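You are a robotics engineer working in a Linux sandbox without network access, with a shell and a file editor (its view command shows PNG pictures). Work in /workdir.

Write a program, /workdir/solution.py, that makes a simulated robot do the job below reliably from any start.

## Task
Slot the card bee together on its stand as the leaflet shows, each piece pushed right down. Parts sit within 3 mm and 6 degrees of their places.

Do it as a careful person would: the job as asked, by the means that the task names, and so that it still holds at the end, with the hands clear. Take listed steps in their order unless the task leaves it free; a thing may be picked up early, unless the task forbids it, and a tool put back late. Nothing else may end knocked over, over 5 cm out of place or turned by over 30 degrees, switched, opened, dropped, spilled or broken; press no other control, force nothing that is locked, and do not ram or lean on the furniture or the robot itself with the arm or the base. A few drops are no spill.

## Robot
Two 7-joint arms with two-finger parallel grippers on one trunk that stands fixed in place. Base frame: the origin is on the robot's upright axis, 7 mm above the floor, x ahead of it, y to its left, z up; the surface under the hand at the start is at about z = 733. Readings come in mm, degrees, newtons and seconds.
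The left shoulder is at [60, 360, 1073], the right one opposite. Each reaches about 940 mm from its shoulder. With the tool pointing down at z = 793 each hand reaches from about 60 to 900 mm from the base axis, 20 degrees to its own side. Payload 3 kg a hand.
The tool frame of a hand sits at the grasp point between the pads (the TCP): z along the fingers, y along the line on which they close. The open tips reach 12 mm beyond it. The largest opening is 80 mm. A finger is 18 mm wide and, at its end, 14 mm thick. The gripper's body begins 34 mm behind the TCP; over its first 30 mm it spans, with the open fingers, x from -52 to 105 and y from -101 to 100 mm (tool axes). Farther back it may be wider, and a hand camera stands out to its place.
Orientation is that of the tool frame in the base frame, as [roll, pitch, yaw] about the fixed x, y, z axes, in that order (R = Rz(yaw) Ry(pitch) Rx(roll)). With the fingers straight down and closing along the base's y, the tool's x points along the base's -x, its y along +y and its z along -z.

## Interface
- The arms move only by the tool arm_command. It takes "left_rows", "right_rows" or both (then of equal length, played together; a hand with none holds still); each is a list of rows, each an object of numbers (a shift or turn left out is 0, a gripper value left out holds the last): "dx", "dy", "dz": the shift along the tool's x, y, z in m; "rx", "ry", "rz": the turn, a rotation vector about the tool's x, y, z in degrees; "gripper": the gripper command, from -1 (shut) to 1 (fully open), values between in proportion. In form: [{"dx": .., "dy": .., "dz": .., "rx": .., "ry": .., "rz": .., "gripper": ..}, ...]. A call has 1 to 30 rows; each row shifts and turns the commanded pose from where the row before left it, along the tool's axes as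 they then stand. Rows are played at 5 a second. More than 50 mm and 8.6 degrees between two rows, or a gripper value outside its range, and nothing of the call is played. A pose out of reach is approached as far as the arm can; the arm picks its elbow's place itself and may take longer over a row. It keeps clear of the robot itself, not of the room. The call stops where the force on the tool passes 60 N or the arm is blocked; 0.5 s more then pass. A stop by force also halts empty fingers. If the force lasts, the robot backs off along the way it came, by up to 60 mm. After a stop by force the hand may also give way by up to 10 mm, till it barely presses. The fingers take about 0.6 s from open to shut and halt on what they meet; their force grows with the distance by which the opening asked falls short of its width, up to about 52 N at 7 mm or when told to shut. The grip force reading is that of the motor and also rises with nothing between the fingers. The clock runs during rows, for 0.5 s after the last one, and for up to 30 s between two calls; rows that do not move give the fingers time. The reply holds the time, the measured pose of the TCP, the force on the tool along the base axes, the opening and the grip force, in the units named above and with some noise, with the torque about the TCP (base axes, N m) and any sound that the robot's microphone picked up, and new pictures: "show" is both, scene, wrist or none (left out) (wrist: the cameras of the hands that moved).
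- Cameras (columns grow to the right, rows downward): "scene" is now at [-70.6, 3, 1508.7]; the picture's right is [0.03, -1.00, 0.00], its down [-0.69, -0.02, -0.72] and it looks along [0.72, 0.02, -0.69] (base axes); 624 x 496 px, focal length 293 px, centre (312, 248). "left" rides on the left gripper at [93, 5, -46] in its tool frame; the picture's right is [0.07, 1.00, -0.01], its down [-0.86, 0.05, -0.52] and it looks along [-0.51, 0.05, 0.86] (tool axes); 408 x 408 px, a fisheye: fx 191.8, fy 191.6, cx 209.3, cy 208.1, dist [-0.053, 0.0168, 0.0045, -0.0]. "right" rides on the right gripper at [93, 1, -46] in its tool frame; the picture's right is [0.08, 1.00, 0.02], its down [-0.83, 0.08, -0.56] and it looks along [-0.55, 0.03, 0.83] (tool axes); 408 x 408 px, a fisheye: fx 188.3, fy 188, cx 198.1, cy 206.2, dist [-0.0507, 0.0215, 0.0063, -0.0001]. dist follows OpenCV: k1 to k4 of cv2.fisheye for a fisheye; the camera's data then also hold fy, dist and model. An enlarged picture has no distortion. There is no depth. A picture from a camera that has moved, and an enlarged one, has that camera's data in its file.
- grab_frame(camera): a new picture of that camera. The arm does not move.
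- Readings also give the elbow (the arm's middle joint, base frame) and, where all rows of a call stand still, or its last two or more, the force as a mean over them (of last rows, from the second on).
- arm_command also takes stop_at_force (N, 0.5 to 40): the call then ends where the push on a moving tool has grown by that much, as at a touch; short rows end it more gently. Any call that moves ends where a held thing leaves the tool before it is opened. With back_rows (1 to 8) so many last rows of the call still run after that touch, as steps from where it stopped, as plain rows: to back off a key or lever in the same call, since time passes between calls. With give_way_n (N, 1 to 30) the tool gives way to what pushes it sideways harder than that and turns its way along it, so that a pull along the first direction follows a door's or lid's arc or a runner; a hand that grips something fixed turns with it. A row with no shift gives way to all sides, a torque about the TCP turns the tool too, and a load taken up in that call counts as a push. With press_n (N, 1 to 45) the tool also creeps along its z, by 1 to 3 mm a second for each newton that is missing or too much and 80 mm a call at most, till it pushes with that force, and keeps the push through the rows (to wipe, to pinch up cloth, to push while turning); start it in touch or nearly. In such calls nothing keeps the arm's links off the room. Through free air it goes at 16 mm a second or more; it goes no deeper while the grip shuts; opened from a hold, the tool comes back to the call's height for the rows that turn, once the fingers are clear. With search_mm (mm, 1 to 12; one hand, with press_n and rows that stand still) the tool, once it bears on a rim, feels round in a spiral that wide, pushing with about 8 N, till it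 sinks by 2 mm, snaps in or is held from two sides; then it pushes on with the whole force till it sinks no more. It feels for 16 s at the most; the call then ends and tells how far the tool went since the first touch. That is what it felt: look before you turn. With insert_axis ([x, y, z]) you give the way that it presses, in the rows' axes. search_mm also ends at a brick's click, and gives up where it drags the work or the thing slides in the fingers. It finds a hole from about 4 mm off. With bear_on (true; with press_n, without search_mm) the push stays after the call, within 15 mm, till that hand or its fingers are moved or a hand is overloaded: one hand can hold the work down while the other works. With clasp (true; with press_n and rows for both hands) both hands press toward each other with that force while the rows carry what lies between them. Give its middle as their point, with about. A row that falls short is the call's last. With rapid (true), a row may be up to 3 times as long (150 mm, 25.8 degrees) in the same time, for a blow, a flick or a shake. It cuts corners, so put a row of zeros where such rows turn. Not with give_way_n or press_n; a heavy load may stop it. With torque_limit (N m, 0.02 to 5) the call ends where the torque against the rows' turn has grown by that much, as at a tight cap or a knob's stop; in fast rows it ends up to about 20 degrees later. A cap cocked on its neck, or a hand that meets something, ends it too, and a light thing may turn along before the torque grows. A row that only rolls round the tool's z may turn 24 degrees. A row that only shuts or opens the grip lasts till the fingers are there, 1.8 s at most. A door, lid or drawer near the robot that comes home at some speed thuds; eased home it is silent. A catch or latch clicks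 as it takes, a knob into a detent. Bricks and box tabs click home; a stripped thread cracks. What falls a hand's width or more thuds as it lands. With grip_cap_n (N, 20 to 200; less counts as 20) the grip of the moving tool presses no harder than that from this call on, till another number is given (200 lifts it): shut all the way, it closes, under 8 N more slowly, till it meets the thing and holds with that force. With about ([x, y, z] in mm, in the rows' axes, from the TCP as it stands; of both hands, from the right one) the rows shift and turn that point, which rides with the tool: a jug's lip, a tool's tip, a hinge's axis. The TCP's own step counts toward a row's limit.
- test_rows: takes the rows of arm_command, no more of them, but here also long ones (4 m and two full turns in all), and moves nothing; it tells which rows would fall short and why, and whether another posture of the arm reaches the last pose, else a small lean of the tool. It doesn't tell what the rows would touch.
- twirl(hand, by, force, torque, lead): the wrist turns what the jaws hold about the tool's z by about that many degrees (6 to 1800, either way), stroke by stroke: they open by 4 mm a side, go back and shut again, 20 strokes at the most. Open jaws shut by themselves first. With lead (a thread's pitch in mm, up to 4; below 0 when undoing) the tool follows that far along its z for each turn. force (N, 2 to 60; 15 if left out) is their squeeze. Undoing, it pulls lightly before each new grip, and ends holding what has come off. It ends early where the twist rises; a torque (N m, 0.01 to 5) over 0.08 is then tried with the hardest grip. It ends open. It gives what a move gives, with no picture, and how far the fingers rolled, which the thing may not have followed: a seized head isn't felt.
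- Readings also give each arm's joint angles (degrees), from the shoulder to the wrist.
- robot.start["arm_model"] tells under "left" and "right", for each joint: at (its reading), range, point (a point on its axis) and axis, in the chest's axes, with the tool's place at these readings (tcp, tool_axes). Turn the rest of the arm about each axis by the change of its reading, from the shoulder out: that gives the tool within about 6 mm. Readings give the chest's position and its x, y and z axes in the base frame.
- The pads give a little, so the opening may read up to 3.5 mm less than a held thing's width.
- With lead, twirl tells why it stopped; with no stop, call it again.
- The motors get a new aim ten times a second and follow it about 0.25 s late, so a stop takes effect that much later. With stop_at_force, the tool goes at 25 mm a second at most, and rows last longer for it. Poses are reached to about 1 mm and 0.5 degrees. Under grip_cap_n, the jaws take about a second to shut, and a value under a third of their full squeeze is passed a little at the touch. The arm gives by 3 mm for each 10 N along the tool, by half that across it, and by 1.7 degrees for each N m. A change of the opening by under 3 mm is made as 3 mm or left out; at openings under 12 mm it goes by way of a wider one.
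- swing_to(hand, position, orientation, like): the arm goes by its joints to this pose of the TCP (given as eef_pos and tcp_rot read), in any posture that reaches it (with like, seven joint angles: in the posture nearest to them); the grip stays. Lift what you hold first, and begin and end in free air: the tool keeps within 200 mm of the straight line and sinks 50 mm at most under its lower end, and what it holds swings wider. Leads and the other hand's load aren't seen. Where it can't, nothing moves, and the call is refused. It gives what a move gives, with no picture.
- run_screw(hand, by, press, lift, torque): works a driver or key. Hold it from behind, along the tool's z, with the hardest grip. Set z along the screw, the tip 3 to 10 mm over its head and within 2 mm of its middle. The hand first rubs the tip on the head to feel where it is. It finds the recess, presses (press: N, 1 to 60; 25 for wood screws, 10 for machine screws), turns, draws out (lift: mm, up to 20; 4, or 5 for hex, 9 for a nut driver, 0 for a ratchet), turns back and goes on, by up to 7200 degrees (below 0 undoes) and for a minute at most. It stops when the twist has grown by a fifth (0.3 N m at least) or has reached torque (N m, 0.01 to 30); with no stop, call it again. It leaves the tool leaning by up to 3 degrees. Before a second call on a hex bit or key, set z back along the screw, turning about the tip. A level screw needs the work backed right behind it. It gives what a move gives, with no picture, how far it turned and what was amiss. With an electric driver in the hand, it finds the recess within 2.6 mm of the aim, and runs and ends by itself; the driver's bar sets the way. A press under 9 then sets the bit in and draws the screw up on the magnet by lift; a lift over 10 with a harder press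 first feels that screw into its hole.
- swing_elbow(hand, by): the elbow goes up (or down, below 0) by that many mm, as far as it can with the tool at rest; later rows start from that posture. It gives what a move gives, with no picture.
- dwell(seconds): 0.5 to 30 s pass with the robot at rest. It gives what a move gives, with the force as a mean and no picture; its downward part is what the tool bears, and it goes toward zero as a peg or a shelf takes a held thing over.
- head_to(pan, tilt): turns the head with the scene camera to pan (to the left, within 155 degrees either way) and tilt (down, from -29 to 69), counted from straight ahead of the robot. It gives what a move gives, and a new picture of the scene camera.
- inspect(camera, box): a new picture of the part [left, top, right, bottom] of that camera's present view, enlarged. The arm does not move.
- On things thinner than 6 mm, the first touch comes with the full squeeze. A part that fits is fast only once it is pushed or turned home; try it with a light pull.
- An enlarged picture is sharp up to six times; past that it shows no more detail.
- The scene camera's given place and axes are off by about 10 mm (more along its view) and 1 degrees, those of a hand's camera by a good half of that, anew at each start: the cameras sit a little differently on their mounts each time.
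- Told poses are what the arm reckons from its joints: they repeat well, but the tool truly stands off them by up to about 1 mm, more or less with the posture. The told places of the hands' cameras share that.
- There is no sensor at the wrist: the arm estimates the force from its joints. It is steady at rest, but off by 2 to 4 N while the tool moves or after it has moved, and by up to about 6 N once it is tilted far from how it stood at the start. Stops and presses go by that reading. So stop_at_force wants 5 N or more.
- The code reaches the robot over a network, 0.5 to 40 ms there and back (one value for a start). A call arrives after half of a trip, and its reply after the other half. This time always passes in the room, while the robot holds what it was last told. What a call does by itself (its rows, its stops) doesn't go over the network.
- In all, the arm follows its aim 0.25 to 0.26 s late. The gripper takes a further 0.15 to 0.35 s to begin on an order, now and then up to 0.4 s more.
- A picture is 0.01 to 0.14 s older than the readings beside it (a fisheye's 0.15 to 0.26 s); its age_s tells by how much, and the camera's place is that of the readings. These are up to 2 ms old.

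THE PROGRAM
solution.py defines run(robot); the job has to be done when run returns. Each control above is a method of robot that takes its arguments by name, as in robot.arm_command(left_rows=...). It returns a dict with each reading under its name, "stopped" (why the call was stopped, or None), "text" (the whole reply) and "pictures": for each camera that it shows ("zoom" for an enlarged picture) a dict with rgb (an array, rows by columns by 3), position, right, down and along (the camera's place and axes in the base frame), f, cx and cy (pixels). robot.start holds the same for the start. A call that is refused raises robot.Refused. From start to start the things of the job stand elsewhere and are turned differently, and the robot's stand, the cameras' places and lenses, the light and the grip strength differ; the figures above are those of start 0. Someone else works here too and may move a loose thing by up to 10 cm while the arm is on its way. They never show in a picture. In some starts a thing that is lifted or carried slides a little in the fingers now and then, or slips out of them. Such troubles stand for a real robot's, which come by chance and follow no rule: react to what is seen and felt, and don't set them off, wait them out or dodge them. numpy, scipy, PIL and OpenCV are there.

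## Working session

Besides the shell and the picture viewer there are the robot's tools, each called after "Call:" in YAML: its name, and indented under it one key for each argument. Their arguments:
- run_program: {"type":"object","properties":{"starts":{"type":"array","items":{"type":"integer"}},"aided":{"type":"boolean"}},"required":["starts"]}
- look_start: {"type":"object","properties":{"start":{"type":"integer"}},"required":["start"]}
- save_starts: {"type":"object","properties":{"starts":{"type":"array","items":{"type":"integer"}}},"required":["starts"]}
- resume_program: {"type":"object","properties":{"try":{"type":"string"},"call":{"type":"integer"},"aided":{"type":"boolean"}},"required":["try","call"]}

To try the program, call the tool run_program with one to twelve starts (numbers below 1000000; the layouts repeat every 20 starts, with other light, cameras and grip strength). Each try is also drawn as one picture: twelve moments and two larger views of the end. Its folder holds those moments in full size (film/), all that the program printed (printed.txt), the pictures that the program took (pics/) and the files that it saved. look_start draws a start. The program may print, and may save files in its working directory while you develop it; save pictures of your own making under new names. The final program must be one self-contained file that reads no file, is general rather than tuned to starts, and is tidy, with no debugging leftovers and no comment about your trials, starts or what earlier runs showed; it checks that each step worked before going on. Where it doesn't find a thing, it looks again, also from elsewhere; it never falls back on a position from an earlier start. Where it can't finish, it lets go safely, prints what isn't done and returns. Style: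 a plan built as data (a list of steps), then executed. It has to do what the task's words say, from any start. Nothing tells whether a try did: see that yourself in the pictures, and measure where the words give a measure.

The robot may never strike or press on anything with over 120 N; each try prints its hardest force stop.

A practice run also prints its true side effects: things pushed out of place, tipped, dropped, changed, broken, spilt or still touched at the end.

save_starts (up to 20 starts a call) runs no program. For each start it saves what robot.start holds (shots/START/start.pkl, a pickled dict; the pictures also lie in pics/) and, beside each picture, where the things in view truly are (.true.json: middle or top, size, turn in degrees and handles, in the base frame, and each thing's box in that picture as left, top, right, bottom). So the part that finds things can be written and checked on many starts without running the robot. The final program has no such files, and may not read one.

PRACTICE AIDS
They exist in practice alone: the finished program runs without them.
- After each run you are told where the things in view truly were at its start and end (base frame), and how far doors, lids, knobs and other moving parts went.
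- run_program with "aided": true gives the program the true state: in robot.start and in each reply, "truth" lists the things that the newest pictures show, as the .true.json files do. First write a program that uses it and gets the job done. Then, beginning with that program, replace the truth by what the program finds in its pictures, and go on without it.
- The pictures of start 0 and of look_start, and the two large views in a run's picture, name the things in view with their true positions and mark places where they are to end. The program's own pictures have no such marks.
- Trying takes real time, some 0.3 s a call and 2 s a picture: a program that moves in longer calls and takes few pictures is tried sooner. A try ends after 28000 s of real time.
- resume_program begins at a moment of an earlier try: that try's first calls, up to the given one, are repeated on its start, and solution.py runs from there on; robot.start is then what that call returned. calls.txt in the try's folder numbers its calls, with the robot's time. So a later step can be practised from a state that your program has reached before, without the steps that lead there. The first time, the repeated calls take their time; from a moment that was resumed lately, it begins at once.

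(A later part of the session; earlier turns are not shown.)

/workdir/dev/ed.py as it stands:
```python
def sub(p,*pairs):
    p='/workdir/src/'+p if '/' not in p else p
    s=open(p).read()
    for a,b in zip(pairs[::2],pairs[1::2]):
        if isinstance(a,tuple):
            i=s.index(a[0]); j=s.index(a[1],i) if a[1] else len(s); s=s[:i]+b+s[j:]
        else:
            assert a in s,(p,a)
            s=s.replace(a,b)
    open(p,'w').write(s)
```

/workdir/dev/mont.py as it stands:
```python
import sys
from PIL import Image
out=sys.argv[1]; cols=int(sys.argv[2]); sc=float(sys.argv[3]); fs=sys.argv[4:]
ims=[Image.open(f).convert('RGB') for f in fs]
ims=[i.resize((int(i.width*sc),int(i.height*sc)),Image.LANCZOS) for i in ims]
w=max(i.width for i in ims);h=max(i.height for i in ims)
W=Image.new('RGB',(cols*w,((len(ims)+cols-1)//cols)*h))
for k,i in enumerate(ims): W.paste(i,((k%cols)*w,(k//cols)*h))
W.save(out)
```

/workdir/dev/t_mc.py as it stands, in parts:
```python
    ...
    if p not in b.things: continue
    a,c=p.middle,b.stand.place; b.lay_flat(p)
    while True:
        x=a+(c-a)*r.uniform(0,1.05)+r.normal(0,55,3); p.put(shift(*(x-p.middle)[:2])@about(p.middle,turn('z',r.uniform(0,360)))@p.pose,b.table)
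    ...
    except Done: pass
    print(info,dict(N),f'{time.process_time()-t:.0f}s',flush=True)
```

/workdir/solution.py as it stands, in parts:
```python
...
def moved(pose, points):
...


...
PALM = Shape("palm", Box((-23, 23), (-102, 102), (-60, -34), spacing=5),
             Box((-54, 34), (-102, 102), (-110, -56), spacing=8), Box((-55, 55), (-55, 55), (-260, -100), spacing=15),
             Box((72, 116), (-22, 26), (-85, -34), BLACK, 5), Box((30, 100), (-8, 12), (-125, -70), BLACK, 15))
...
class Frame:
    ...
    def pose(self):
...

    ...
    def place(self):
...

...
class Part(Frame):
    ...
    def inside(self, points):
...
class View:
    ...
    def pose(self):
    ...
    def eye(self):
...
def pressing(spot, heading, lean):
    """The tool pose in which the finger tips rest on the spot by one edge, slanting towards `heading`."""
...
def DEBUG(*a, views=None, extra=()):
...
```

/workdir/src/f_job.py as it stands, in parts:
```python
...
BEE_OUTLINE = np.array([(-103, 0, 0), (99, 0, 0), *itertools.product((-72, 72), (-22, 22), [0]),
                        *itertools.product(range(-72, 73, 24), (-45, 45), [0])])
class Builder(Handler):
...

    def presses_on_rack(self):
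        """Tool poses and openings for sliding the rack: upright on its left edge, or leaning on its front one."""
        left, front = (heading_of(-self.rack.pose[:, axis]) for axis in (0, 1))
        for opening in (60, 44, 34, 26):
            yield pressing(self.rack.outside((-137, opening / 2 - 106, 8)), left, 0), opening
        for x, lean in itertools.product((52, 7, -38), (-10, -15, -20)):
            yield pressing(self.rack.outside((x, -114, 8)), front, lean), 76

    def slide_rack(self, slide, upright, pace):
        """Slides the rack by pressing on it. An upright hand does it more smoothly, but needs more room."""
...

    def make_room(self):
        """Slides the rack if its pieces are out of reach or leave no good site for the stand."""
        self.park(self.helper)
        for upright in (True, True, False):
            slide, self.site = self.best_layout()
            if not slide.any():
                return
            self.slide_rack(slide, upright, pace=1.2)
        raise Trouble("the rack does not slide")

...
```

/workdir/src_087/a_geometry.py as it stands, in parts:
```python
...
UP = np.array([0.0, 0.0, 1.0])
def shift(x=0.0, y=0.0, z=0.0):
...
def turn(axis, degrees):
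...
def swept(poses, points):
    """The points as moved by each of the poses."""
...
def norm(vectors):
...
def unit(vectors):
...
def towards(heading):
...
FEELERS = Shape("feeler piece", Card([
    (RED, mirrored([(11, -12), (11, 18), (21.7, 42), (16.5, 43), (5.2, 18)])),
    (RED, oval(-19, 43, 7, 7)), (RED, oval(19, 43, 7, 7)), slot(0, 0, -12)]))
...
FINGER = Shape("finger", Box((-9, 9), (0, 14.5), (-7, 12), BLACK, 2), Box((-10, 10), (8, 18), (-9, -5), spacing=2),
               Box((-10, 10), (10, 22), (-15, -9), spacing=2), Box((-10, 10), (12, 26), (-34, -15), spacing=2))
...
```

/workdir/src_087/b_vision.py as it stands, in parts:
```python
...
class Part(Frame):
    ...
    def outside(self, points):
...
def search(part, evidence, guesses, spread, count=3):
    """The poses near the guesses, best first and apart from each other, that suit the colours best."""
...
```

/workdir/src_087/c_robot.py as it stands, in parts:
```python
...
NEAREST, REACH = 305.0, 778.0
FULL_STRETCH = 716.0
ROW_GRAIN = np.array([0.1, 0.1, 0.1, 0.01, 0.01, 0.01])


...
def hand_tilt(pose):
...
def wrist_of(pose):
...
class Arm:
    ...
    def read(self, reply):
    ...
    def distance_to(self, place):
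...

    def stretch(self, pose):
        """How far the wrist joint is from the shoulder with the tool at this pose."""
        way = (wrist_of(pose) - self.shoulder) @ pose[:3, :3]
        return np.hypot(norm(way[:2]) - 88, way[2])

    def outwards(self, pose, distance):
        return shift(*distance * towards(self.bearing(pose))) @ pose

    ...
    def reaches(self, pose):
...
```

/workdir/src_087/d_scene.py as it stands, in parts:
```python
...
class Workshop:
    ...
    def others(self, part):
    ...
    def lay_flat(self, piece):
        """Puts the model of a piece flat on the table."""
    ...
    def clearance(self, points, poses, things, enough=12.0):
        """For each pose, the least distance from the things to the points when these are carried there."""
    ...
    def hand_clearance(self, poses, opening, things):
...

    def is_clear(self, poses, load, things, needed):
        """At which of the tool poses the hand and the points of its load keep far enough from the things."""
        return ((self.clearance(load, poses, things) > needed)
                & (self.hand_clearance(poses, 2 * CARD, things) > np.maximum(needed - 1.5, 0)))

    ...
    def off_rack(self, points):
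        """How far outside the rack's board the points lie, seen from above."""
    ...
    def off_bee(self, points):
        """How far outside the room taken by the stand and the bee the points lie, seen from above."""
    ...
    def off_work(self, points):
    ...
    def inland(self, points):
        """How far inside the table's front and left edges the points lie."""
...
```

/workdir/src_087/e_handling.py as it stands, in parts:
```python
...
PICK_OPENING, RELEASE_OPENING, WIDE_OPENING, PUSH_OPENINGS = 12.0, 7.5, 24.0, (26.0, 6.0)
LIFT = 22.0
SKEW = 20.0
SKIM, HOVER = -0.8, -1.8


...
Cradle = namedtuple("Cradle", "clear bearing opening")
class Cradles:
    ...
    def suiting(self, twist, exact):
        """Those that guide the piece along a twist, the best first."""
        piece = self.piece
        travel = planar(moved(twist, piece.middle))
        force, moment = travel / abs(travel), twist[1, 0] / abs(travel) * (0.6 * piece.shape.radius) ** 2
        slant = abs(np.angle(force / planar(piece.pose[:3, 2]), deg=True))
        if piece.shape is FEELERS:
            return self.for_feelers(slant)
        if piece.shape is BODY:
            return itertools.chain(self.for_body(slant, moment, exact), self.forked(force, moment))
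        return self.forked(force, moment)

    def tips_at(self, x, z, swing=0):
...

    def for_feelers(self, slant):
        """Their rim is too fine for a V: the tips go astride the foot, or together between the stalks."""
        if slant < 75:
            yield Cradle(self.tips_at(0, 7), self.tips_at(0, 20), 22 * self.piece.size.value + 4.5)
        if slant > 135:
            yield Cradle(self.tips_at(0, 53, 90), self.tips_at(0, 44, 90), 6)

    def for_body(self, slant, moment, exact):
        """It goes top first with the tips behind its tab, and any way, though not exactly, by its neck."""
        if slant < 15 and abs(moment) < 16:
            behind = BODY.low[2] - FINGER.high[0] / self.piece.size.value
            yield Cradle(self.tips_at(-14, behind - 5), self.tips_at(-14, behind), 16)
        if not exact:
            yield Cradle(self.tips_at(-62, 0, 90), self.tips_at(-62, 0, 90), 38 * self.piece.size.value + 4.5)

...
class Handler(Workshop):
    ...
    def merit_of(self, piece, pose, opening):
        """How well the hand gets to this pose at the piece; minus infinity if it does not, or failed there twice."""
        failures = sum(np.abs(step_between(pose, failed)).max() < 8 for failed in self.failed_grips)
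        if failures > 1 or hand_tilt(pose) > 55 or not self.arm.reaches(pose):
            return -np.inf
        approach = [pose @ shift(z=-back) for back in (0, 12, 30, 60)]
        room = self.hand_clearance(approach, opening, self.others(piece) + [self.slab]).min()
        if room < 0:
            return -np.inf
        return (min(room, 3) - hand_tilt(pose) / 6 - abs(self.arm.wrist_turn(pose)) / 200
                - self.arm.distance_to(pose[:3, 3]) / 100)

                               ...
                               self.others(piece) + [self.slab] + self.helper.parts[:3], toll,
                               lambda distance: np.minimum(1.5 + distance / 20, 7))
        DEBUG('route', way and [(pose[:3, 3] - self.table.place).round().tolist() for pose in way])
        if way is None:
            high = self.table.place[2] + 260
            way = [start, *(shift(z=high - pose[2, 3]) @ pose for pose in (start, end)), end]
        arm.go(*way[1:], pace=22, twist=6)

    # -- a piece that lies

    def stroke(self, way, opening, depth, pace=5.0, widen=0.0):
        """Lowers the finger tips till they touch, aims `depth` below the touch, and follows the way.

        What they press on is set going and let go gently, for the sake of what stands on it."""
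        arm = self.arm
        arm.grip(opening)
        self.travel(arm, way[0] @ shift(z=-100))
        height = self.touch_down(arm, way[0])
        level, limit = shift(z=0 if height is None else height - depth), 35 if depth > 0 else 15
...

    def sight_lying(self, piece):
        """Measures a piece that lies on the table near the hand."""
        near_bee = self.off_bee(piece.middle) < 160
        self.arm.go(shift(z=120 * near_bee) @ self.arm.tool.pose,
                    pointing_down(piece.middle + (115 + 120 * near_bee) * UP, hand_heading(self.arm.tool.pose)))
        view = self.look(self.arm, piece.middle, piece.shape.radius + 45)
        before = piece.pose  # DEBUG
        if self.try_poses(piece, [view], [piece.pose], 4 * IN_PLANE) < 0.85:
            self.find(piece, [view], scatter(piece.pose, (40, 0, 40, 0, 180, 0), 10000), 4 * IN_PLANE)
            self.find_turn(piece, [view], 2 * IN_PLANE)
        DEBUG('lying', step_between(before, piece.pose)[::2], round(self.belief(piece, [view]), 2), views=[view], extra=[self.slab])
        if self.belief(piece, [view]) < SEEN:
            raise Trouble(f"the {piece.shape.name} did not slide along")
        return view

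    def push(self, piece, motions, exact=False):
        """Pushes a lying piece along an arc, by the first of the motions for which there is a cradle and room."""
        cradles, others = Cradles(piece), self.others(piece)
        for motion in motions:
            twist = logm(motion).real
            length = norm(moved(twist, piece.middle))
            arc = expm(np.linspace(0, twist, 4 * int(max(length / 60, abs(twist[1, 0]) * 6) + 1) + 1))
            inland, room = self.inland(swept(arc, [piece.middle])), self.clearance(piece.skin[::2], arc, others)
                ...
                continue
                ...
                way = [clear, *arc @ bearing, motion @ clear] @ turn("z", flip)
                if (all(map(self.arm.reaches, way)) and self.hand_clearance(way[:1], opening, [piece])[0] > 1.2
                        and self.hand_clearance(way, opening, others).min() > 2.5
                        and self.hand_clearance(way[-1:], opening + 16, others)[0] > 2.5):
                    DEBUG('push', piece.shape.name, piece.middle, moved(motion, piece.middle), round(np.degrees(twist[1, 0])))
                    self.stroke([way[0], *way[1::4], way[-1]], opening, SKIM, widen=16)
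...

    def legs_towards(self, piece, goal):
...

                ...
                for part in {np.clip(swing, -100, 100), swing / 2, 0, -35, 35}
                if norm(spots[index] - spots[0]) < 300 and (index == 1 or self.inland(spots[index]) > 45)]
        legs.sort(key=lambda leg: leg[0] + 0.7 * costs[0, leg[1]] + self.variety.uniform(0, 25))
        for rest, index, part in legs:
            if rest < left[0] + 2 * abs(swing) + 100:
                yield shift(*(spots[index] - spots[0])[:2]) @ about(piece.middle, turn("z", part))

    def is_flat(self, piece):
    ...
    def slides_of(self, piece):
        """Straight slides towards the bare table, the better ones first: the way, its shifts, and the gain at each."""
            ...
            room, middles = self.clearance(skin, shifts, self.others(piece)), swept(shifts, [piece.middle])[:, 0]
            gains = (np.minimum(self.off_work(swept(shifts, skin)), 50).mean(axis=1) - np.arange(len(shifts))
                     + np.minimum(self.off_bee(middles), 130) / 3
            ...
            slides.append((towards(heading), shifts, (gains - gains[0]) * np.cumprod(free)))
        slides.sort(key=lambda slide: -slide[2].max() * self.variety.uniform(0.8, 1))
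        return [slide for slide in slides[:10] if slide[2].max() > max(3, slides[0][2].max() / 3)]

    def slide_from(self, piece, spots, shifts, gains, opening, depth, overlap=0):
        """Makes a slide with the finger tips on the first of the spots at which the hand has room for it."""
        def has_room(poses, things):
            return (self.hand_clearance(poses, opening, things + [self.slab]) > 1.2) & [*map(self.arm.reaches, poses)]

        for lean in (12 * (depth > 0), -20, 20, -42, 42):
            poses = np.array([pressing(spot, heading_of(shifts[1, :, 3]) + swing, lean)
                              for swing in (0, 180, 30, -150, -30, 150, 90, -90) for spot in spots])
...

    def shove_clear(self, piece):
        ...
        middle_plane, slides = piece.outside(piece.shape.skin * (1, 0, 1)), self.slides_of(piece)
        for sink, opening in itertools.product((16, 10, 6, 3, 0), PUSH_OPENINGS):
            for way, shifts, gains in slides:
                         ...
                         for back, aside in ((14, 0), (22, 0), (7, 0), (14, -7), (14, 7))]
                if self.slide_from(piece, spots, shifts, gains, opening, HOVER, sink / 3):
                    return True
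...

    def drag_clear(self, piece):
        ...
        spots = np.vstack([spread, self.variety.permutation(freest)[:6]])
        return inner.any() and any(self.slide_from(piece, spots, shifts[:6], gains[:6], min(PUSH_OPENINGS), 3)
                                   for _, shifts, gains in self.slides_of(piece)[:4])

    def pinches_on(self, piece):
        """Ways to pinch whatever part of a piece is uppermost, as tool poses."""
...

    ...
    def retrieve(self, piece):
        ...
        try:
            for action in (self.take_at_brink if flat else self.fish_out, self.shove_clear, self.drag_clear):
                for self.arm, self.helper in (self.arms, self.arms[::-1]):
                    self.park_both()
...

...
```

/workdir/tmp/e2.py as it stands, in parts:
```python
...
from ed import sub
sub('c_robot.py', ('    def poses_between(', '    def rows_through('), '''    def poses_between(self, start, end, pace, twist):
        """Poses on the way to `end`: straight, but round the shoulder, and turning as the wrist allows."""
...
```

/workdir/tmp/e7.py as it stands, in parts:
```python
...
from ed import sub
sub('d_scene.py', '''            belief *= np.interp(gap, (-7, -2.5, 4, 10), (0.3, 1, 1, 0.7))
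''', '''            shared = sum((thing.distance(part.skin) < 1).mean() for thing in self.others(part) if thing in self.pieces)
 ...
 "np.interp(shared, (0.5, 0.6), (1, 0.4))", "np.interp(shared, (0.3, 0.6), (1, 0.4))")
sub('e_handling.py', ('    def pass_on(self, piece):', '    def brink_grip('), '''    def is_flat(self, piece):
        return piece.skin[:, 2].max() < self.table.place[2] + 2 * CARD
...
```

View /workdir/pics/m1.png

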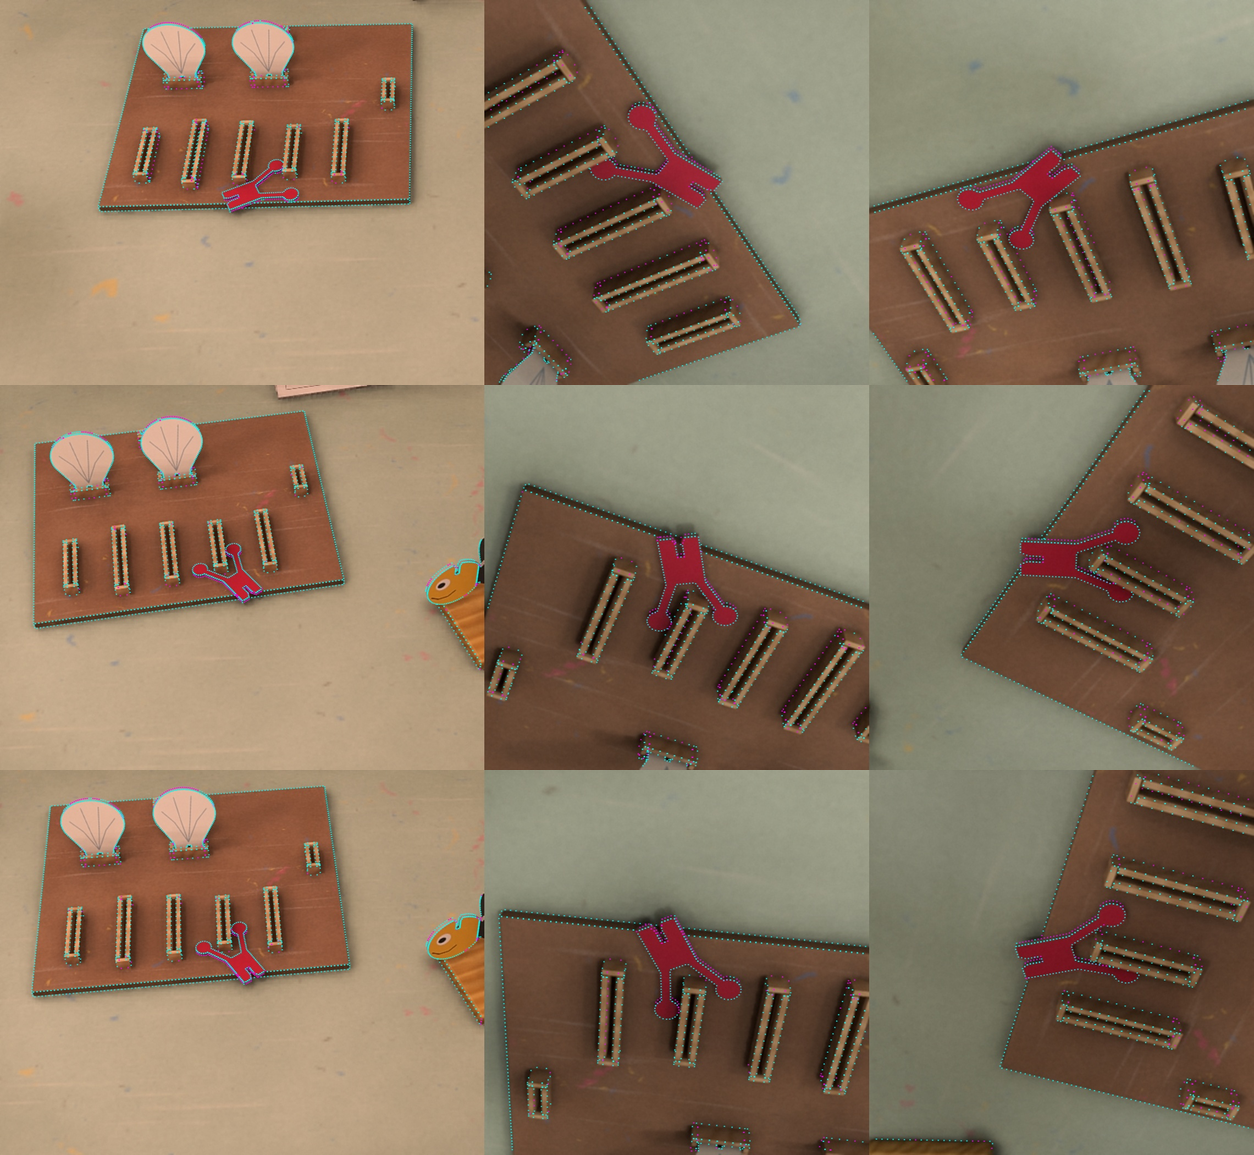

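View /workdir/pics/m2.png

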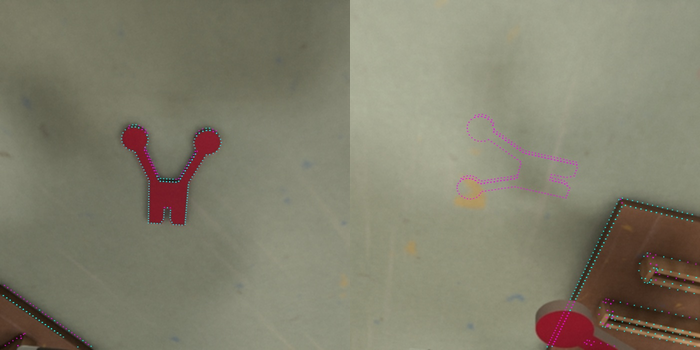

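```bash
cd /workdir && python - <<'EOF'
exec(open('dev/ed.py').read())
sub('c_robot.py',
('    def stretch(self, pose):','    def outwards'),
'''    def wrist_axle(self, pose):
        """Points along the joint that bends the wrist; it lies beside the tool's axis, towards the shoulder."""
        axis = unit(np.cross(pose[:3, 2], self.shoulder - wrist_of(pose)))
        return wrist_of(pose) + WRIST_OFFSET * np.cross(axis, pose[:3, 2]) + np.outer(range(-75, 76, 25), axis)

    def stretch(self, pose):
        """How far that joint is from the shoulder with the tool at this pose."""
        way = (wrist_of(pose) - self.shoulder) @ pose[:3, :3]
        return np.hypot(norm(way[:2]) - WRIST_OFFSET, way[2])

''',
'FULL_STRETCH = 716.0\n','FULL_STRETCH = 716.0\nWRIST_OFFSET, WRIST_RADIUS = 88.0, 56.0\n')
sub('d_scene.py',
'    def is_clear(self, poses, load, things, needed):',
'''    def gets_to(self, pose, things):
        """Whether the working arm reaches the pose with its wrist clear of the things."""
        return (self.arm.reaches(pose)
                and self.clearance(self.arm.wrist_axle(pose), [np.eye(4)], things, WRIST_RADIUS)[0] >= WRIST_RADIUS)

    def is_clear(self, poses, load, things, needed):''')
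sub('e_handling.py',
('    def for_feelers','    def for_body'),
'''    def for_feelers(self, slant, moment):
        """Their rim is too fine for a V: the tips go astride the foot, or one behind each knob."""
        size = self.piece.size.value
        if slant < 75:
            yield Cradle(self.tips_at(0, 7), self.tips_at(0, 20), 22 * size + 4.5)
        if slant > 165 and abs(moment) < 6:
            behind = FEELERS.high[2] + FINGER.high[0] / size
            yield Cradle(self.tips_at(0, behind + 5), self.tips_at(0, behind), 38 * size - 12)

''',
'return self.for_feelers(slant)','return self.for_feelers(slant, moment)',
'if failures > 1 or hand_tilt(pose) > 55 or not self.arm.reaches(pose):',
'if failures > 1 or hand_tilt(pose) > 55 or not self.gets_to(pose, self.others(piece)):',
('                if (all(map(self.arm.reaches, way)) and self.hand_clearance(way[:1], opening, [piece])[0] > 1.2',"                    DEBUG('push'"),
'''                if (all(map(self.arm.reaches, way)) and self.hand_clearance(way[:1], opening, self.things)[0] > 1.2
                        and self.hand_clearance(way[-1:], opening + 16, others)[0] > 2.5
                        and self.hand_clearance(way, opening, others).min() > 2.5):
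''',
'''                if norm(spots[index] - spots[0]) < 300 and (index == 1 or self.inland(spots[index]) > 45)]
''','''                if abs(part) / SHARPEST_TURN + 8 < norm(spots[index] - spots[0]) < 300
                and (index == 1 or self.inland(spots[index]) > 45)]
''',
'''        for rest, index, part in legs:
            if rest < left[0] + 2 * abs(swing) + 100:
''','''        hemmed_in = self.off_rack(piece.middle) + self.off_bee(piece.middle) < 220
        for rest, index, part in legs:
            if (left[index] < left[0] - 25) if hemmed_in else (rest < left[0] + 2 * abs(swing) + 100):
''',
'SKEW = 20.0\n','SKEW = 20.0\nSHARPEST_TURN = 2.8  # degrees for each mm: a pushed piece turns only while it travels\n',
('            gains = (np.minimum(self.off_work(swept','        slides.sort('),
'''            distances = np.minimum(*(arm.distance_to(middles) for arm in self.arms))
            gains = (np.minimum(self.off_work(swept(shifts, skin)), 50).mean(axis=1) - np.arange(len(shifts))
                     + np.minimum(self.off_bee(middles), 130) / 3 - np.maximum(distances - (REACH - 110), 0)
                     - np.maximum(self.inland(middles), 140) / 3 * self.is_flat(piece))
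            free = (room > min(-2.5, room[0] - 1)) & (self.inland(middles) > 45)
            smooth = room > min(-1.2, room[0] - 0.5)
            odds = np.cumprod(free) * (0.3 + 0.7 * np.cumprod(smooth))
            slides.append((towards(heading), shifts, (gains - gains[0]) * odds))
''',
('        def has_room(poses, things):','        for lean in (12'),
'''        def has_room(poses, things):
            rooms = self.hand_clearance(poses, opening, things + [self.slab])
            return [room > 1.2 and self.gets_to(pose, things) for pose, room in zip(poses, rooms)]

''',
('        for sink, opening in itertools.product((16','                if self.slide_from(piece, spots, shifts, gains, opening, HOVER'),
'''        central, off_centre = [(14, 0), (22, 0), (7, 0), (14, -7), (14, 7)], [(16, -14), (16, 14), (28, -18), (28, 18)]
        for offsets, sink, opening in itertools.product((central, off_centre), (16, 10, 6, 3, 0), PUSH_OPENINGS):
            for way, shifts, gains in slides:
                lane = middle_plane[np.abs((middle_plane - piece.middle) @ np.cross(UP, way)) < 10]
                rear = lane[lane @ way < (lane @ way).min() + 3].mean(axis=0) - sink * UP
                spots = [rear - back * way + aside * np.cross(UP, way) for back, aside in offsets]
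''',
'                if self.slide_from(piece, spots, shifts, gains, opening, HOVER, sink / 3):',
'                if (rear[2] > self.table.place[2]\n                        and self.slide_from(piece, spots, shifts, gains, opening, HOVER, sink / 3)):',
('        return inner.any() and any(self.slide_from','    def pinches_on'),
'''        depth = self.variety.uniform(1, 3)
        return inner.any() and any(self.slide_from(piece, spots, shifts[:6], gains[:6], min(PUSH_OPENINGS), depth)
                                   for _, shifts, gains in self.slides_of(piece)[:4])

''')
EOF
sed -n '/^class Card/,/^class Shape/p' src/a_geometry.py; sh dev/mk.sh && cp solution.py tmp/new_dev.py && (timeout 560 python dev/t_mc.py /workdir/tmp/new_dev.py 0 20 > tmp/mc_a.txt 2>&1 & timeout 560 python dev/t_mc.py /workdir/tmp/new_dev.py 20 40 > tmp/mc_b.txt 2>&1; wait); cat tmp/mc_?.txt | sed "s/_start//; s/[{}':,]//g"
```

```text
class Card(Box):
    """A flat piece in the x-z plane, made by painting and cutting polygons in turn."""

    GRAIN = 0.125

    def __init__(self, layers):
        corners = np.vstack([polygon for _, polygon in layers])
        self.origin = corners.min(axis=0) - 4
        paint = np.full((np.ptp(corners, axis=0)[::-1] / self.GRAIN + 64).astype(int), CUT, np.uint8)
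        for colour, polygon in layers:
            cv2.fillPoly(paint, [np.rint((polygon - self.origin) / self.GRAIN).astype(np.int32)], colour)
        solid = np.uint8(paint != CUT)
        self.field = self.GRAIN * (cv2.distanceTransform(1 - solid, cv2.DIST_L2, 5)
                                   - cv2.distanceTransform(solid, cv2.DIST_L2, 5))
        rows, columns = np.nonzero(self.field[::28, ::28] < -0.7)
        inner, inner_colours = self.lifted(np.c_[columns, rows] * 28), paint[rows * 28, columns * 28]
        rim, rim_inward = self.outline(solid)
        patches = [(colour, *self.outline(np.uint8(paint == colour))) for colour in np.unique(paint)[:-1]]
        edges, faces = [], []
        for normal in np.array([[0.0, 1, 0], [0.0, -1, 0]]):
            offset = normal * CARD / 2
            edges.append(marks(rim + offset, -rim_inward, -normal, RIM))
            edges += [marks(points + offset, normal, inward, colour) for colour, points, inward in patches]
            faces.append(marks(inner + offset, normal, 0.0, inner_colours))
        self.edges, self.faces = joined(edges), joined(faces)
        self.low, self.high = self.edges.points.min(axis=0), self.edges.points.max(axis=0)

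    def lifted(self, cells):
        return np.insert(cells * self.GRAIN + self.origin, 1, 0.0, axis=1)

    def outline(self, mask):
        """Points along the border of a mask, and the way into the mask at each."""
        points, along = [], []
        for contour in cv2.findContours(mask, cv2.RETR_LIST, cv2.CHAIN_APPROX_NONE)[0]:
            line = self.lifted(contour[:, 0])
            points.append(line[6::14])
            along.append((np.roll(line, -6, axis=0) - np.roll(line, 6, axis=0))[6::14])
        return np.vstack(points), unit(np.cross([0, 1, 0], np.vstack(along)))

    def flat_distance(self, points):
        cells = np.rint((points[..., ::2] - self.origin) / self.GRAIN).astype(int)
        inside = np.clip(cells, 0, np.array(self.field.shape[::-1]) - 1)
        return self.field[inside[..., 1], inside[..., 0]] + norm(cells - inside) * self.GRAIN

    def distance(self, points):
        return outward(np.stack([self.flat_distance(points), np.abs(points[..., 1]) - CARD / 2], axis=-1))

    def hit(self, eye, points):
        enter, leave = self.crossing(eye, points)
        near = np.flatnonzero(enter < leave)
        shares = np.linspace(enter[near], leave[near], 12)[..., None]
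        near = near[(self.flat_distance(eye + shares * (points[near] - eye)) < -0.3).any(axis=0)]
        result = np.ones(len(points))
        result[near] = enter[near]
        return result


class Shape:
0 054819 body [691. -39.] rack 119 bee 120 push 8 stock 2 shove 1 6s
1 051714 yellow [561.  32.] rack 83 bee 42 push 8 stock 2 24s
2 054816 yellow [573. -27.] rack 53 bee 71 shove 1 stock 1 push 8 13s
3 054816 large  [529. -15.] rack 56 bee 49 push 9 stock 2 13s
4 054809 yellow [466. -29.] rack 57 bee 96 push 6 0s
5 054804 body [517. -50.] rack 85 bee 47 push 8 2s
6 051714 body [710.   7.] rack 95 bee 146 push 6 1s
7 0881103 small  [ 502. -275.] rack 343 bee 34 push 8 stock 2 shove 1 19s
8 054809 large  [ 360. -263.] rack 276 bee 43 shove 1 stock 1 push 7 12s
9 051713 wing [604. 299.] rack 57 bee 441 push 4 0s
10 054813 yellow [514. -30.] rack 31 bee 106 shove 1 stock 1 push 5 18s
11 051705 yellow [595. -26.] rack 86 bee 106 push 10 20s
12 054800 body [508. -29.] rack 92 bee 57 push 6 1s
13 0881103 body [599. -47.] rack 116 bee 64 push 6 1s
14 051705 yellow [546. -67.] rack 116 bee 47 shove 1 stock 1 push 8 20s
15 0881103 yellow [ 448. -223.] rack 302 bee 61 push 8 5s
16 051714 wing [640. -59.] rack 155 bee 54 shove 1 stock 1 push 5 8s
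17 054813 body [ 587. -197.] rack 142 bee 91 push 16 stock 2 shove 1 9s
18 0881103 body [553. -16.] rack 84 bee 37 push 6 1s
19 051717 yellow [608.   7.] rack 94 bee 47 shove 1 stock 1 push 7 10s
20 054819 yellow [666.  32.] rack 50 bee 128 push 7 stock 2 shove 1 19s
21 051711 feeler [413. -72.] rack 101 bee 55 shove 1 stock 1 push 5 3s
22 054813 yellow [457.   4.] rack 74 bee 119 push 6 1s
23 051703 yellow [544.  21.] rack 46 bee 67 push 8 4s
24 051713 small  [430.  -4.] rack 99 bee 112 push 6 0s
25 051714 small  [528. -10.] rack 138 bee 14 shove 1 stock 1 push 5 22s
26 054819 large  [461. 100.] rack 102 bee 142 push 4 0s
27 051703 body [584. -62.] rack 132 bee 43 push 8 2s
28 054802 yellow [667.  81.] rack 33 bee 100 shove 1 stock 1 push 6 12s
29 0881103 yellow [546. -23.] rack 91 bee 27 push 7 stock 2 shove 1 29s
30 051703 wing [605. -29.] rack 99 bee 76 push 9 stock 2 18s
31 051717 body [678. -42.] rack 123 bee 90 push 9 stock 3 shove 2 14s
32 054819 yellow [582.  54.] rack 37 bee 80 shove 1 stock 1 push 6 8s
33 054819 yellow [616.  22.] rack 66 bee 80 shove 1 stock 1 push 6 31s
34 051703 small  [679. -99.] rack 171 bee 112 push 13 stock 2 32s
35 051703 wing [ 643. -161.] rack 232 bee 53 shove 2 stock 3 push 9 31s
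36 051713 small  [480.  -4.] rack 52 bee 115 push 6 0s
37 051705 small  [441.  -7.] rack 111 bee 87 push 8 1s
38 051711 large  [ 543. -249.] rack 197 bee 42 shove 1 stock 1 push 10 32s
39 0881107 body [604. -83.] rack 96 bee 119 push 10 3s
```

```bash
cd /workdir && python - <<'EOF'
exec(open('dev/ed.py').read())
sub('/workdir/dev/t_mc.py',"    a,c=p.middle,b.stand.place; b.lay_flat(p)\n",
"""    if i>=40 and i%3==0:
        was=b.stand.local
        while True:
            b.stand.local=shift(*r.uniform(40,100)*towards(r.uniform(0,120)))@was@turn('z',r.uniform(-25,25))
            if b.off_rack(b.stand.outside(BEE_OUTLINE)).min()>20: break
        run+='*'
    a,c=p.middle,b.stand.place; b.lay_flat(p)
""")
EOF
(nohup python dev/t_mc.py /workdir/tmp/new_dev.py 40 140 > tmp/mc_a.txt 2>&1 &) ; (nohup python dev/t_mc.py /workdir/tmp/new_dev.py 140 240 > tmp/mc_b.txt 2>&1 &) ; sleep 570; wc -l tmp/mc_?.txt
```

```text
  37 tmp/mc_a.txt
  41 tmp/mc_b.txt
  78 total
```

```bash
cd /workdir && sleep 575; cat > dev/mcs.py <<'EOF'
import sys,re
R=[l for f in sys.argv[1:] for l in open(f)]
bad=0
for l in R:
    m=re.search(r'\{.*\}',l)
    if not m: print(l[:150].rstrip()); continue
    d=eval(m.group(0))
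    if 'FAIL' in d or d.get('trouble') or d.get('stock',0)>4 or d.get('push',0)>17: bad+=1; print(re.sub("[{}':,]|_start",'',l.strip()))
print(len(R),'cases',bad,'shown')
EOF
python dev/mcs.py tmp/mc_?.txt
```

```text
42 051703* wing [560.   2.] rack 65 bee 43 drag 1 stock 1 trouble 4 FAIL 1 11s
57 051703* small  [580.  -3.] rack 72 bee 39 drag 1 stock 1 trouble 4 FAIL 1 74s
63 051714* large  [692.  30.] rack 70 bee 40 shove 2 stock 2 trouble 4 FAIL 1 89s
78 054809* yellow [550. -96.] rack 54 bee 38 trouble 4 FAIL 1 33s
84 054802* yellow [700. -17.] rack 116 bee 21 shove 3 stock 3 trouble 4 FAIL 1 46s
93 0881103* small  [660. -39.] rack 112 bee 58 shove 1 stock 1 trouble 4 FAIL 1 27s
96 054816* yellow [657. -17.] rack 59 bee 88 shove 1 stock 1 trouble 4 FAIL 1 25s
98 051713 body [ 585. -117.] rack 65 bee 124 push 19 stock 2 8s
99 0881103* small  [666. -22.] rack 95 bee 71 shove 3 stock 3 trouble 4 FAIL 1 42s
105 051711* small  [ 496. -109.] rack 67 bee 9 trouble 4 FAIL 1 144s
144 051711* wing [ 558. -190.] rack 138 bee 39 drag 3 stock 5 push 2 trouble 4 FAIL 1 92s
150 051714* feeler [496.  58.] rack 127 bee -5 trouble 4 FAIL 1 94s
153 054807* body [ 647. -139.] rack 149 bee 53 push 1 stock 1 trouble 4 FAIL 1 18s
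165 051717* yellow [656. -11.] rack 99 bee 38 shove 2 stock 2 trouble 4 FAIL 1 32s
179 0881107 body [590. -80.] rack 95 bee 107 trouble 4 FAIL 1 17s
191 051703 wing [ 615. -120.] rack 190 bee 46 shove 1 stock 1 trouble 4 FAIL 1 49s
193 054802 large  [674.   9.] rack 99 bee 73 push 1 stock 1 trouble 4 FAIL 1 121s
195 051711* yellow [532. -87.] rack 40 bee 73 shove 1 stock 1 trouble 4 FAIL 1 44s
201 051711* feeler [ 654. -155.] rack 89 bee 117 push 1 stock 1 trouble 4 FAIL 1 8s
207 051703* wing [590. -34.] rack 103 bee 49 shove 1 stock 1 trouble 4 FAIL 1 37s
135 cases 20 shown
```

```bash
cd /workdir && pkill -f t_mc.py; python - <<'EOF'
exec(open('dev/ed.py').read())
sub('/workdir/dev/t_mc.py',"    print(info,dict(N)","""    if V:
        im=np.full((500,560,3),255,np.uint8)
        for th in b.things:
            q=th.skin
            for x,y,z in q[np.argsort(q[:,2])]: cv2.circle(im,(int(260-y),int(860-x)),1,(0,0,255) if th is p else (0,0,0) if z-b.table.place[2]>45 else (120,160,200) if z-b.table.place[2]<14 else (60,110,150),-1)
        cv2.putText(im,str(i),(5,20),0,.7,(0,0,0)); cv2.imwrite(f'/workdir/tmp/mc{i}.png',im)
    print(info,dict(N)""")
EOF
(python dev/t_mc.py /workdir/tmp/new_dev.py 179,191,153,201 0 v > tmp/a.txt & python dev/t_mc.py /workdir/tmp/new_dev.py 193,144,93,42 0 v > tmp/b.txt; wait); grep -vE "TROUBLE|miss" tmp/a.txt tmp/b.txt | cut -d' ' -f2- | cut -c1-110; python dev/mont.py pics/m1.png 4 0.7 tmp/mc{179,191,153,201,193,144,93,42}.png
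```

```text
088_start1107 body [590. -80.] rack 95 bee 107 {'trouble': 4, 'FAIL': 1} 20s
slide wing -1.8 0.0 42 3 [ 1.4 17.9]
051_start703 wing [ 615. -120.] rack 190 bee 46 {'shove': 1, 'stock': 1, 'trouble': 4, 'FAIL': 1} 56s
push body [ 647.  -138.7  736.1] [633.1 -95.9 736.1] 0
054_start807* body [ 647. -139.] rack 149 bee 53 {'push': 1, 'stock': 1, 'trouble': 4, 'FAIL': 1} 20s
push feeler piece [ 654.4 -155.4  742.8] [ 624.3 -122.   742.8] 100
051_start711* feeler [ 654. -155.] rack 89 bee 117 {'push': 1, 'stock': 1, 'trouble': 4, 'FAIL': 1} 8s
push large black disc [673.9   8.7 741.6] [651.4  47.7 741.6] 25
054_start802 large  [674.   9.] rack 99 bee 73 {'push': 1, 'stock': 1, 'trouble': 4, 'FAIL': 1} 136s
slide wing 2.008409689889108 0 12 7 [ 27. -13.]
push wing [ 585.2 -203.5  742.8] [ 555.1 -170.1  742.8] 0
slide wing 2.110363221522049 0 12 9 [29.9  2.2]
push wing [ 586.1 -168.5  742.8] [ 556.  -135.   742.8] 0
slide wing 1.9499707816309977 0 12 7 [23.9  1.8]
051_start711* wing [ 558. -190.] rack 138 bee 39 {'drag': 3, 'stock': 5, 'push': 2, 'trouble': 4, 'FAIL': 1} 9
slide small black disc -1.8 0.0 0 4 [-11.9  -1.4]
088_start1103* small  [660. -39.] rack 112 bee 58 {'shove': 1, 'stock': 1, 'trouble': 4, 'FAIL': 1} 29s
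slide wing 1.1485154441308427 0 12 3 [23.9  2.3]
051_start703* wing [560.   2.] rack 65 bee 43 {'drag': 1, 'stock': 1, 'trouble': 4, 'FAIL': 1} 12s
```

View /workdir/pics/m1.png

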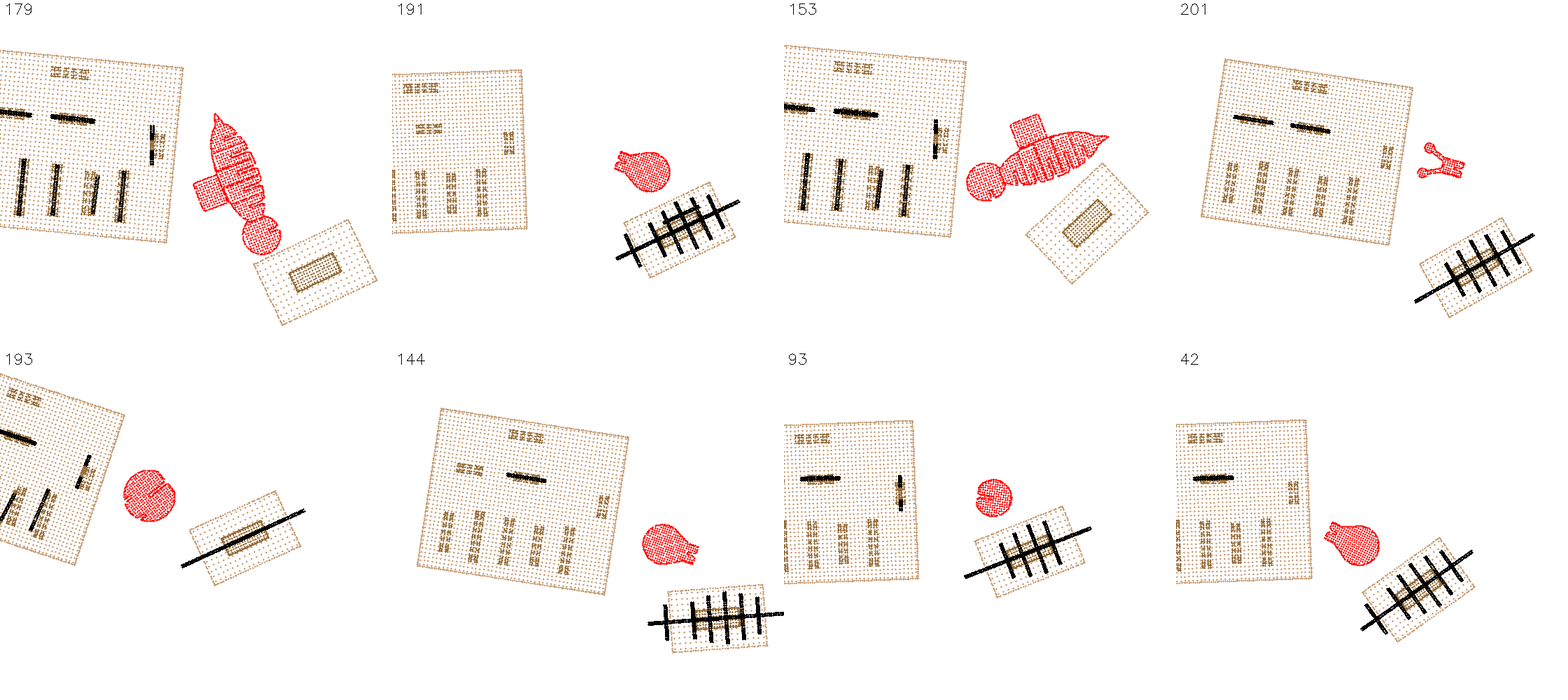

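```bash
cd /workdir && python - <<'EOF'
exec(open('dev/ed.py').read())
s=open('src/f_job.py').read()
i=s.index('    def presses_on_rack'); j=s.index('    def make_room')
block=s[i:j]; open('src/f_job.py','w').write(s[:i]+s[j:])
sub('e_handling.py',
'    # -- a piece that lies\n\n','    # -- sliding things\n\n',
'    def sight_lying(self, piece):', block+'''    def widen_gap(self, piece):
        """Slides the rack aside if the piece has fallen between it and the bee."""
        slide = np.array([0.0, 100, 0])
        between = 0 < self.off_rack(piece.middle) < 170 and self.rack.inside(piece.middle)[0] > 100
        possible = self.arm.side > 0 and self.inland(self.rack.skin + slide).min() > 30
        if between and possible:
            self.slide_rack(slide, upright=True, pace=1.2)
        return between and possible

    # -- a piece that lies

    def sight_lying(self, piece):''',
'''            for action in (self.take_at_brink if flat else self.fish_out, self.shove_clear, self.drag_clear):
''','''            for action in (self.take_at_brink if flat else self.fish_out, self.shove_clear, self.drag_clear,
                           self.widen_gap):
''',
('            distances = np.minimum(*(arm','            free = (room'),
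'''            too_far = np.minimum(*(arm.distance_to(middles) for arm in self.arms)) - (REACH - 110)
            gains = (np.minimum(self.off_work(swept(shifts, skin)), 50).mean(axis=1) - np.arange(len(shifts))
                     + np.minimum(self.off_bee(middles), 130) / 3 - np.maximum(too_far, 0))
            if self.is_flat(piece):
                gains += np.minimum(self.off_bee(middles), 80) / 2 - np.maximum(self.inland(middles), 140) / 3
''')
EOF
sh dev/mk.sh && cp solution.py tmp/new_dev.py && (timeout 575 python dev/t_mc.py /workdir/tmp/new_dev.py 42,57,63,78,84,93,96,99,105,144 0 > tmp/mc_a.txt 2>&1 & timeout 575 python dev/t_mc.py /workdir/tmp/new_dev.py 179,191,193,150,153,165,195,201,207,98 0 > tmp/mc_b.txt 2>&1; wait); cat tmp/mc_?.txt | sed "s/_start//; s/[{}':,]//g"
```

```text
42 051703* wing [560.   2.] rack 65 bee 43 drag 1 stock 3 shove 1 push 9 20s
57 051703* small  [580.  -3.] rack 72 bee 39 drag 3 stock 9 shove 1 push 16 trouble 1 93s
63 051714* large  [692.  30.] rack 70 bee 40 shove 1 stock 3 drag 1 rack 1 push 7 42s
78 054809* yellow [550. -96.] rack 54 bee 38 shove 2 stock 3 rack 1 push 6 27s
84 054802* yellow [700. -17.] rack 116 bee 21 shove 4 stock 6 rack 1 push 6 45s
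93 0881103* small  [660. -39.] rack 112 bee 58 rack 1 stock 2 shove 1 push 9 17s
96 054816* yellow [657. -17.] rack 59 bee 88 shove 2 stock 4 rack 1 push 10 38s
99 0881103* small  [666. -22.] rack 95 bee 71 shove 3 stock 4 rack 1 push 9 23s
105 051711* small  [ 496. -109.] rack 67 bee 9 rack 2 stock 2 trouble 4 FAIL 1 226s
179 0881107 body [590. -80.] rack 95 bee 107 rack 1 stock 1 push 8 5s
191 051703 wing [ 615. -120.] rack 190 bee 46 shove 2 stock 2 push 9 35s
193 054802 large  [674.   9.] rack 99 bee 73 push 7 stock 2 rack 1 35s
150 051714* feeler [496.  58.] rack 127 bee -5 rack 1 stock 1 trouble 4 FAIL 1 106s
153 054807* body [ 647. -139.] rack 149 bee 53 push 8 stock 3 shove 1 rack 1 9s
165 051717* yellow [656. -11.] rack 99 bee 38 shove 4 stock 6 rack 1 push 7 30s
195 051711* yellow [532. -87.] rack 40 bee 73 shove 1 stock 2 rack 1 push 8 14s
201 051711* feeler [ 654. -155.] rack 89 bee 117 push 10 stock 3 rack 1 4s
207 051703* wing [590. -34.] rack 103 bee 49 shove 3 stock 5 push 7 drag 1 58s
98 051713 body [ 585. -117.] rack 65 bee 124 push 19 stock 2 8s
```

```bash
cd /workdir && python - <<'EOF'
exec(open('dev/ed.py').read())
sub('e_handling.py',
'''            rooms = self.hand_clearance(poses, opening, things + [self.slab])
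            return [room > 1.2 and self.gets_to(pose, things) for pose, room in zip(poses, rooms)]
''','''            rooms = self.hand_clearance(poses, opening, things + [self.slab])
            return [room > 1.2 and self.gets_to(pose, things + [self.slab]) for pose, room in zip(poses, rooms)]
''','-20, 20, -42, 42):','-20, 20, -42, 42, 51):')
EOF
sh dev/mk.sh && cp solution.py tmp/new_dev.py; python -c "
import solution as S, numpy as np
for l in (42,51,-42): print(l, S.moved(S.pressing((0,0,0),0,l),S.PALM.skin)[:,2].min())"
(timeout 570 python dev/t_mc.py /workdir/tmp/new_dev.py 150,105 0 v > tmp/a.txt & timeout 570 python dev/t_mc.py /workdir/tmp/new_dev.py 144,57 0 v > tmp/b.txt; wait); grep -vE "TROUBLE|miss" tmp/a.txt tmp/b.txt | cut -d' ' -f2- | cut -c1-110 | head -70; python dev/mont.py pics/m1.png 3 0.7 tmp/mc{105,150,144}.png
```

```text
42 21.092101452673035
51 8.599364287282215
-42 -36.74318230207884
slide feeler piece -1.8 0.0 51 92 [ 34.2 139.9]
push feeler piece [530.  198.3 748.3] [477.4 360.  748.3] -79
push feeler piece [478.1 358.7 748.3] [460.3 527.7 748.3] 1
push feeler piece [460.7 528.4 748.3] [362.  586.8 748.3] 1
push feeler piece [362.2 586.4 748.3] [340.2 643.2 748.3] 2
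push feeler piece [339.9 643.9 748.3] [335.8 655.4 748.3] 1
051_start714* feeler [496.  58.] rack 127 bee -5 {'shove': 1, 'stock': 1, 'push': 5} 8s
slide [  0. 100.   0.] (True, True, True, 12)
slide small black disc -1.8 0.0 51 130 [-135.5   48.9]
push small black disc [360.7 -60.4 742.8] [441.1 186.9 742.8] -75
push small black disc [440.3 187.6 742.8] [467.5 446.2 742.8] -18
push small black disc [466.4 446.1 742.8] [338.3 647.4 742.8] 2
push small black disc [338.5 646.4 742.8] [281.4 668.2 742.8] -1
push small black disc [281.4 668.3 742.8] [268.9 673.5 742.8] 0
051_start711* small  [ 496. -109.] rack 67 bee 9 {'rack': 1, 'stock': 2, 'shove': 1, 'push': 5} 68s
slide wing -1.8 0.0 51 26 [ 43.2 -20.8]
push wing [ 601.5 -211.3  742.8] [ 611.9 -111.9  742.8] 35
push wing [ 613.  -112.5  742.8] [ 569.  -103.2  742.8] 50
slide wing -1.8 0.0 0 13 [ 28.1 -22.5]
push wing [ 597.  -126.2  742.8] [566.8 -92.7 742.8] 24
push wing [567.4 -93.4 742.8] [522.4 -93.4 742.8] 2
slide wing -1.8 0.0 0 107 [-109.1   94. ]
push wing [412.7   0.3 742.8] [439.9 258.9 742.8] 1
push wing [440.  259.  742.8] [467.2 517.6 742.8] 0
push wing [468.  517.8 742.8] [339.6 630.  742.8] 3
push wing [339.3 628.7 742.8] [282.5 649.4 742.8] -1
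push wing [283.5 649.6 742.8] [270.4 657.4 742.8] 3
051_start711* wing [ 558. -190.] rack 138 bee 39 {'shove': 3, 'stock': 5, 'push': 9} 43s
slide small black disc 1.226439771662561 0 12 21 [30.   1.4]
slide small black disc -1.8 0.0 -20 4 [11.4  3.7]
push small black disc [621.1   1.8 734.1] [625.8 -43.  734.1] 0
push small black disc [625.3 -43.5 734.1] [588.9 -17.1 734.1] 35
slide small black disc -1.8 0.0 51 14 [16.5 32. ]
slide small black disc 1.808398236530357 0 12 5 [15.9 -8.4]
slide [  0. 100.   0.] (True, True, True, 12)
push small black disc [620.5   6.7 734.1] [634.4  49.5 734.1] -35
push small black disc [635.   50.2 734.1] [612.5  89.2 734.1] -56
push small black disc [611.6  88.4 734.1] [511.6  88.4 734.1] -11
push small black disc [512.   88.1 734.1] [467.9  78.7 734.1] 2
push small black disc [468.6  79.  734.1] [427.5  60.7 734.1] 35
push small black disc [428.5  60.5 734.1] [387.4  78.8 734.1] 0
push small black disc [387.1  79.2 734.1] [467.4 326.5 734.1] -23
push small black disc [466.8 326.8 734.1] [439.7 585.4 734.1] -11
push small black disc [439.1 585.7 734.1] [315.2 744.5 734.1] -6
push small black disc [314.6 744.4 734.1] [257.3 764.3 734.1] 1
push small black disc [257.5 764.4 734.1] [244.1 767.5 734.1] -2
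051_start703* small  [580.  -3.] rack 72 bee 39 {'drag': 2, 'stock': 9, 'shove': 2, 'push': 13, 'rack': 1, 'tr
```

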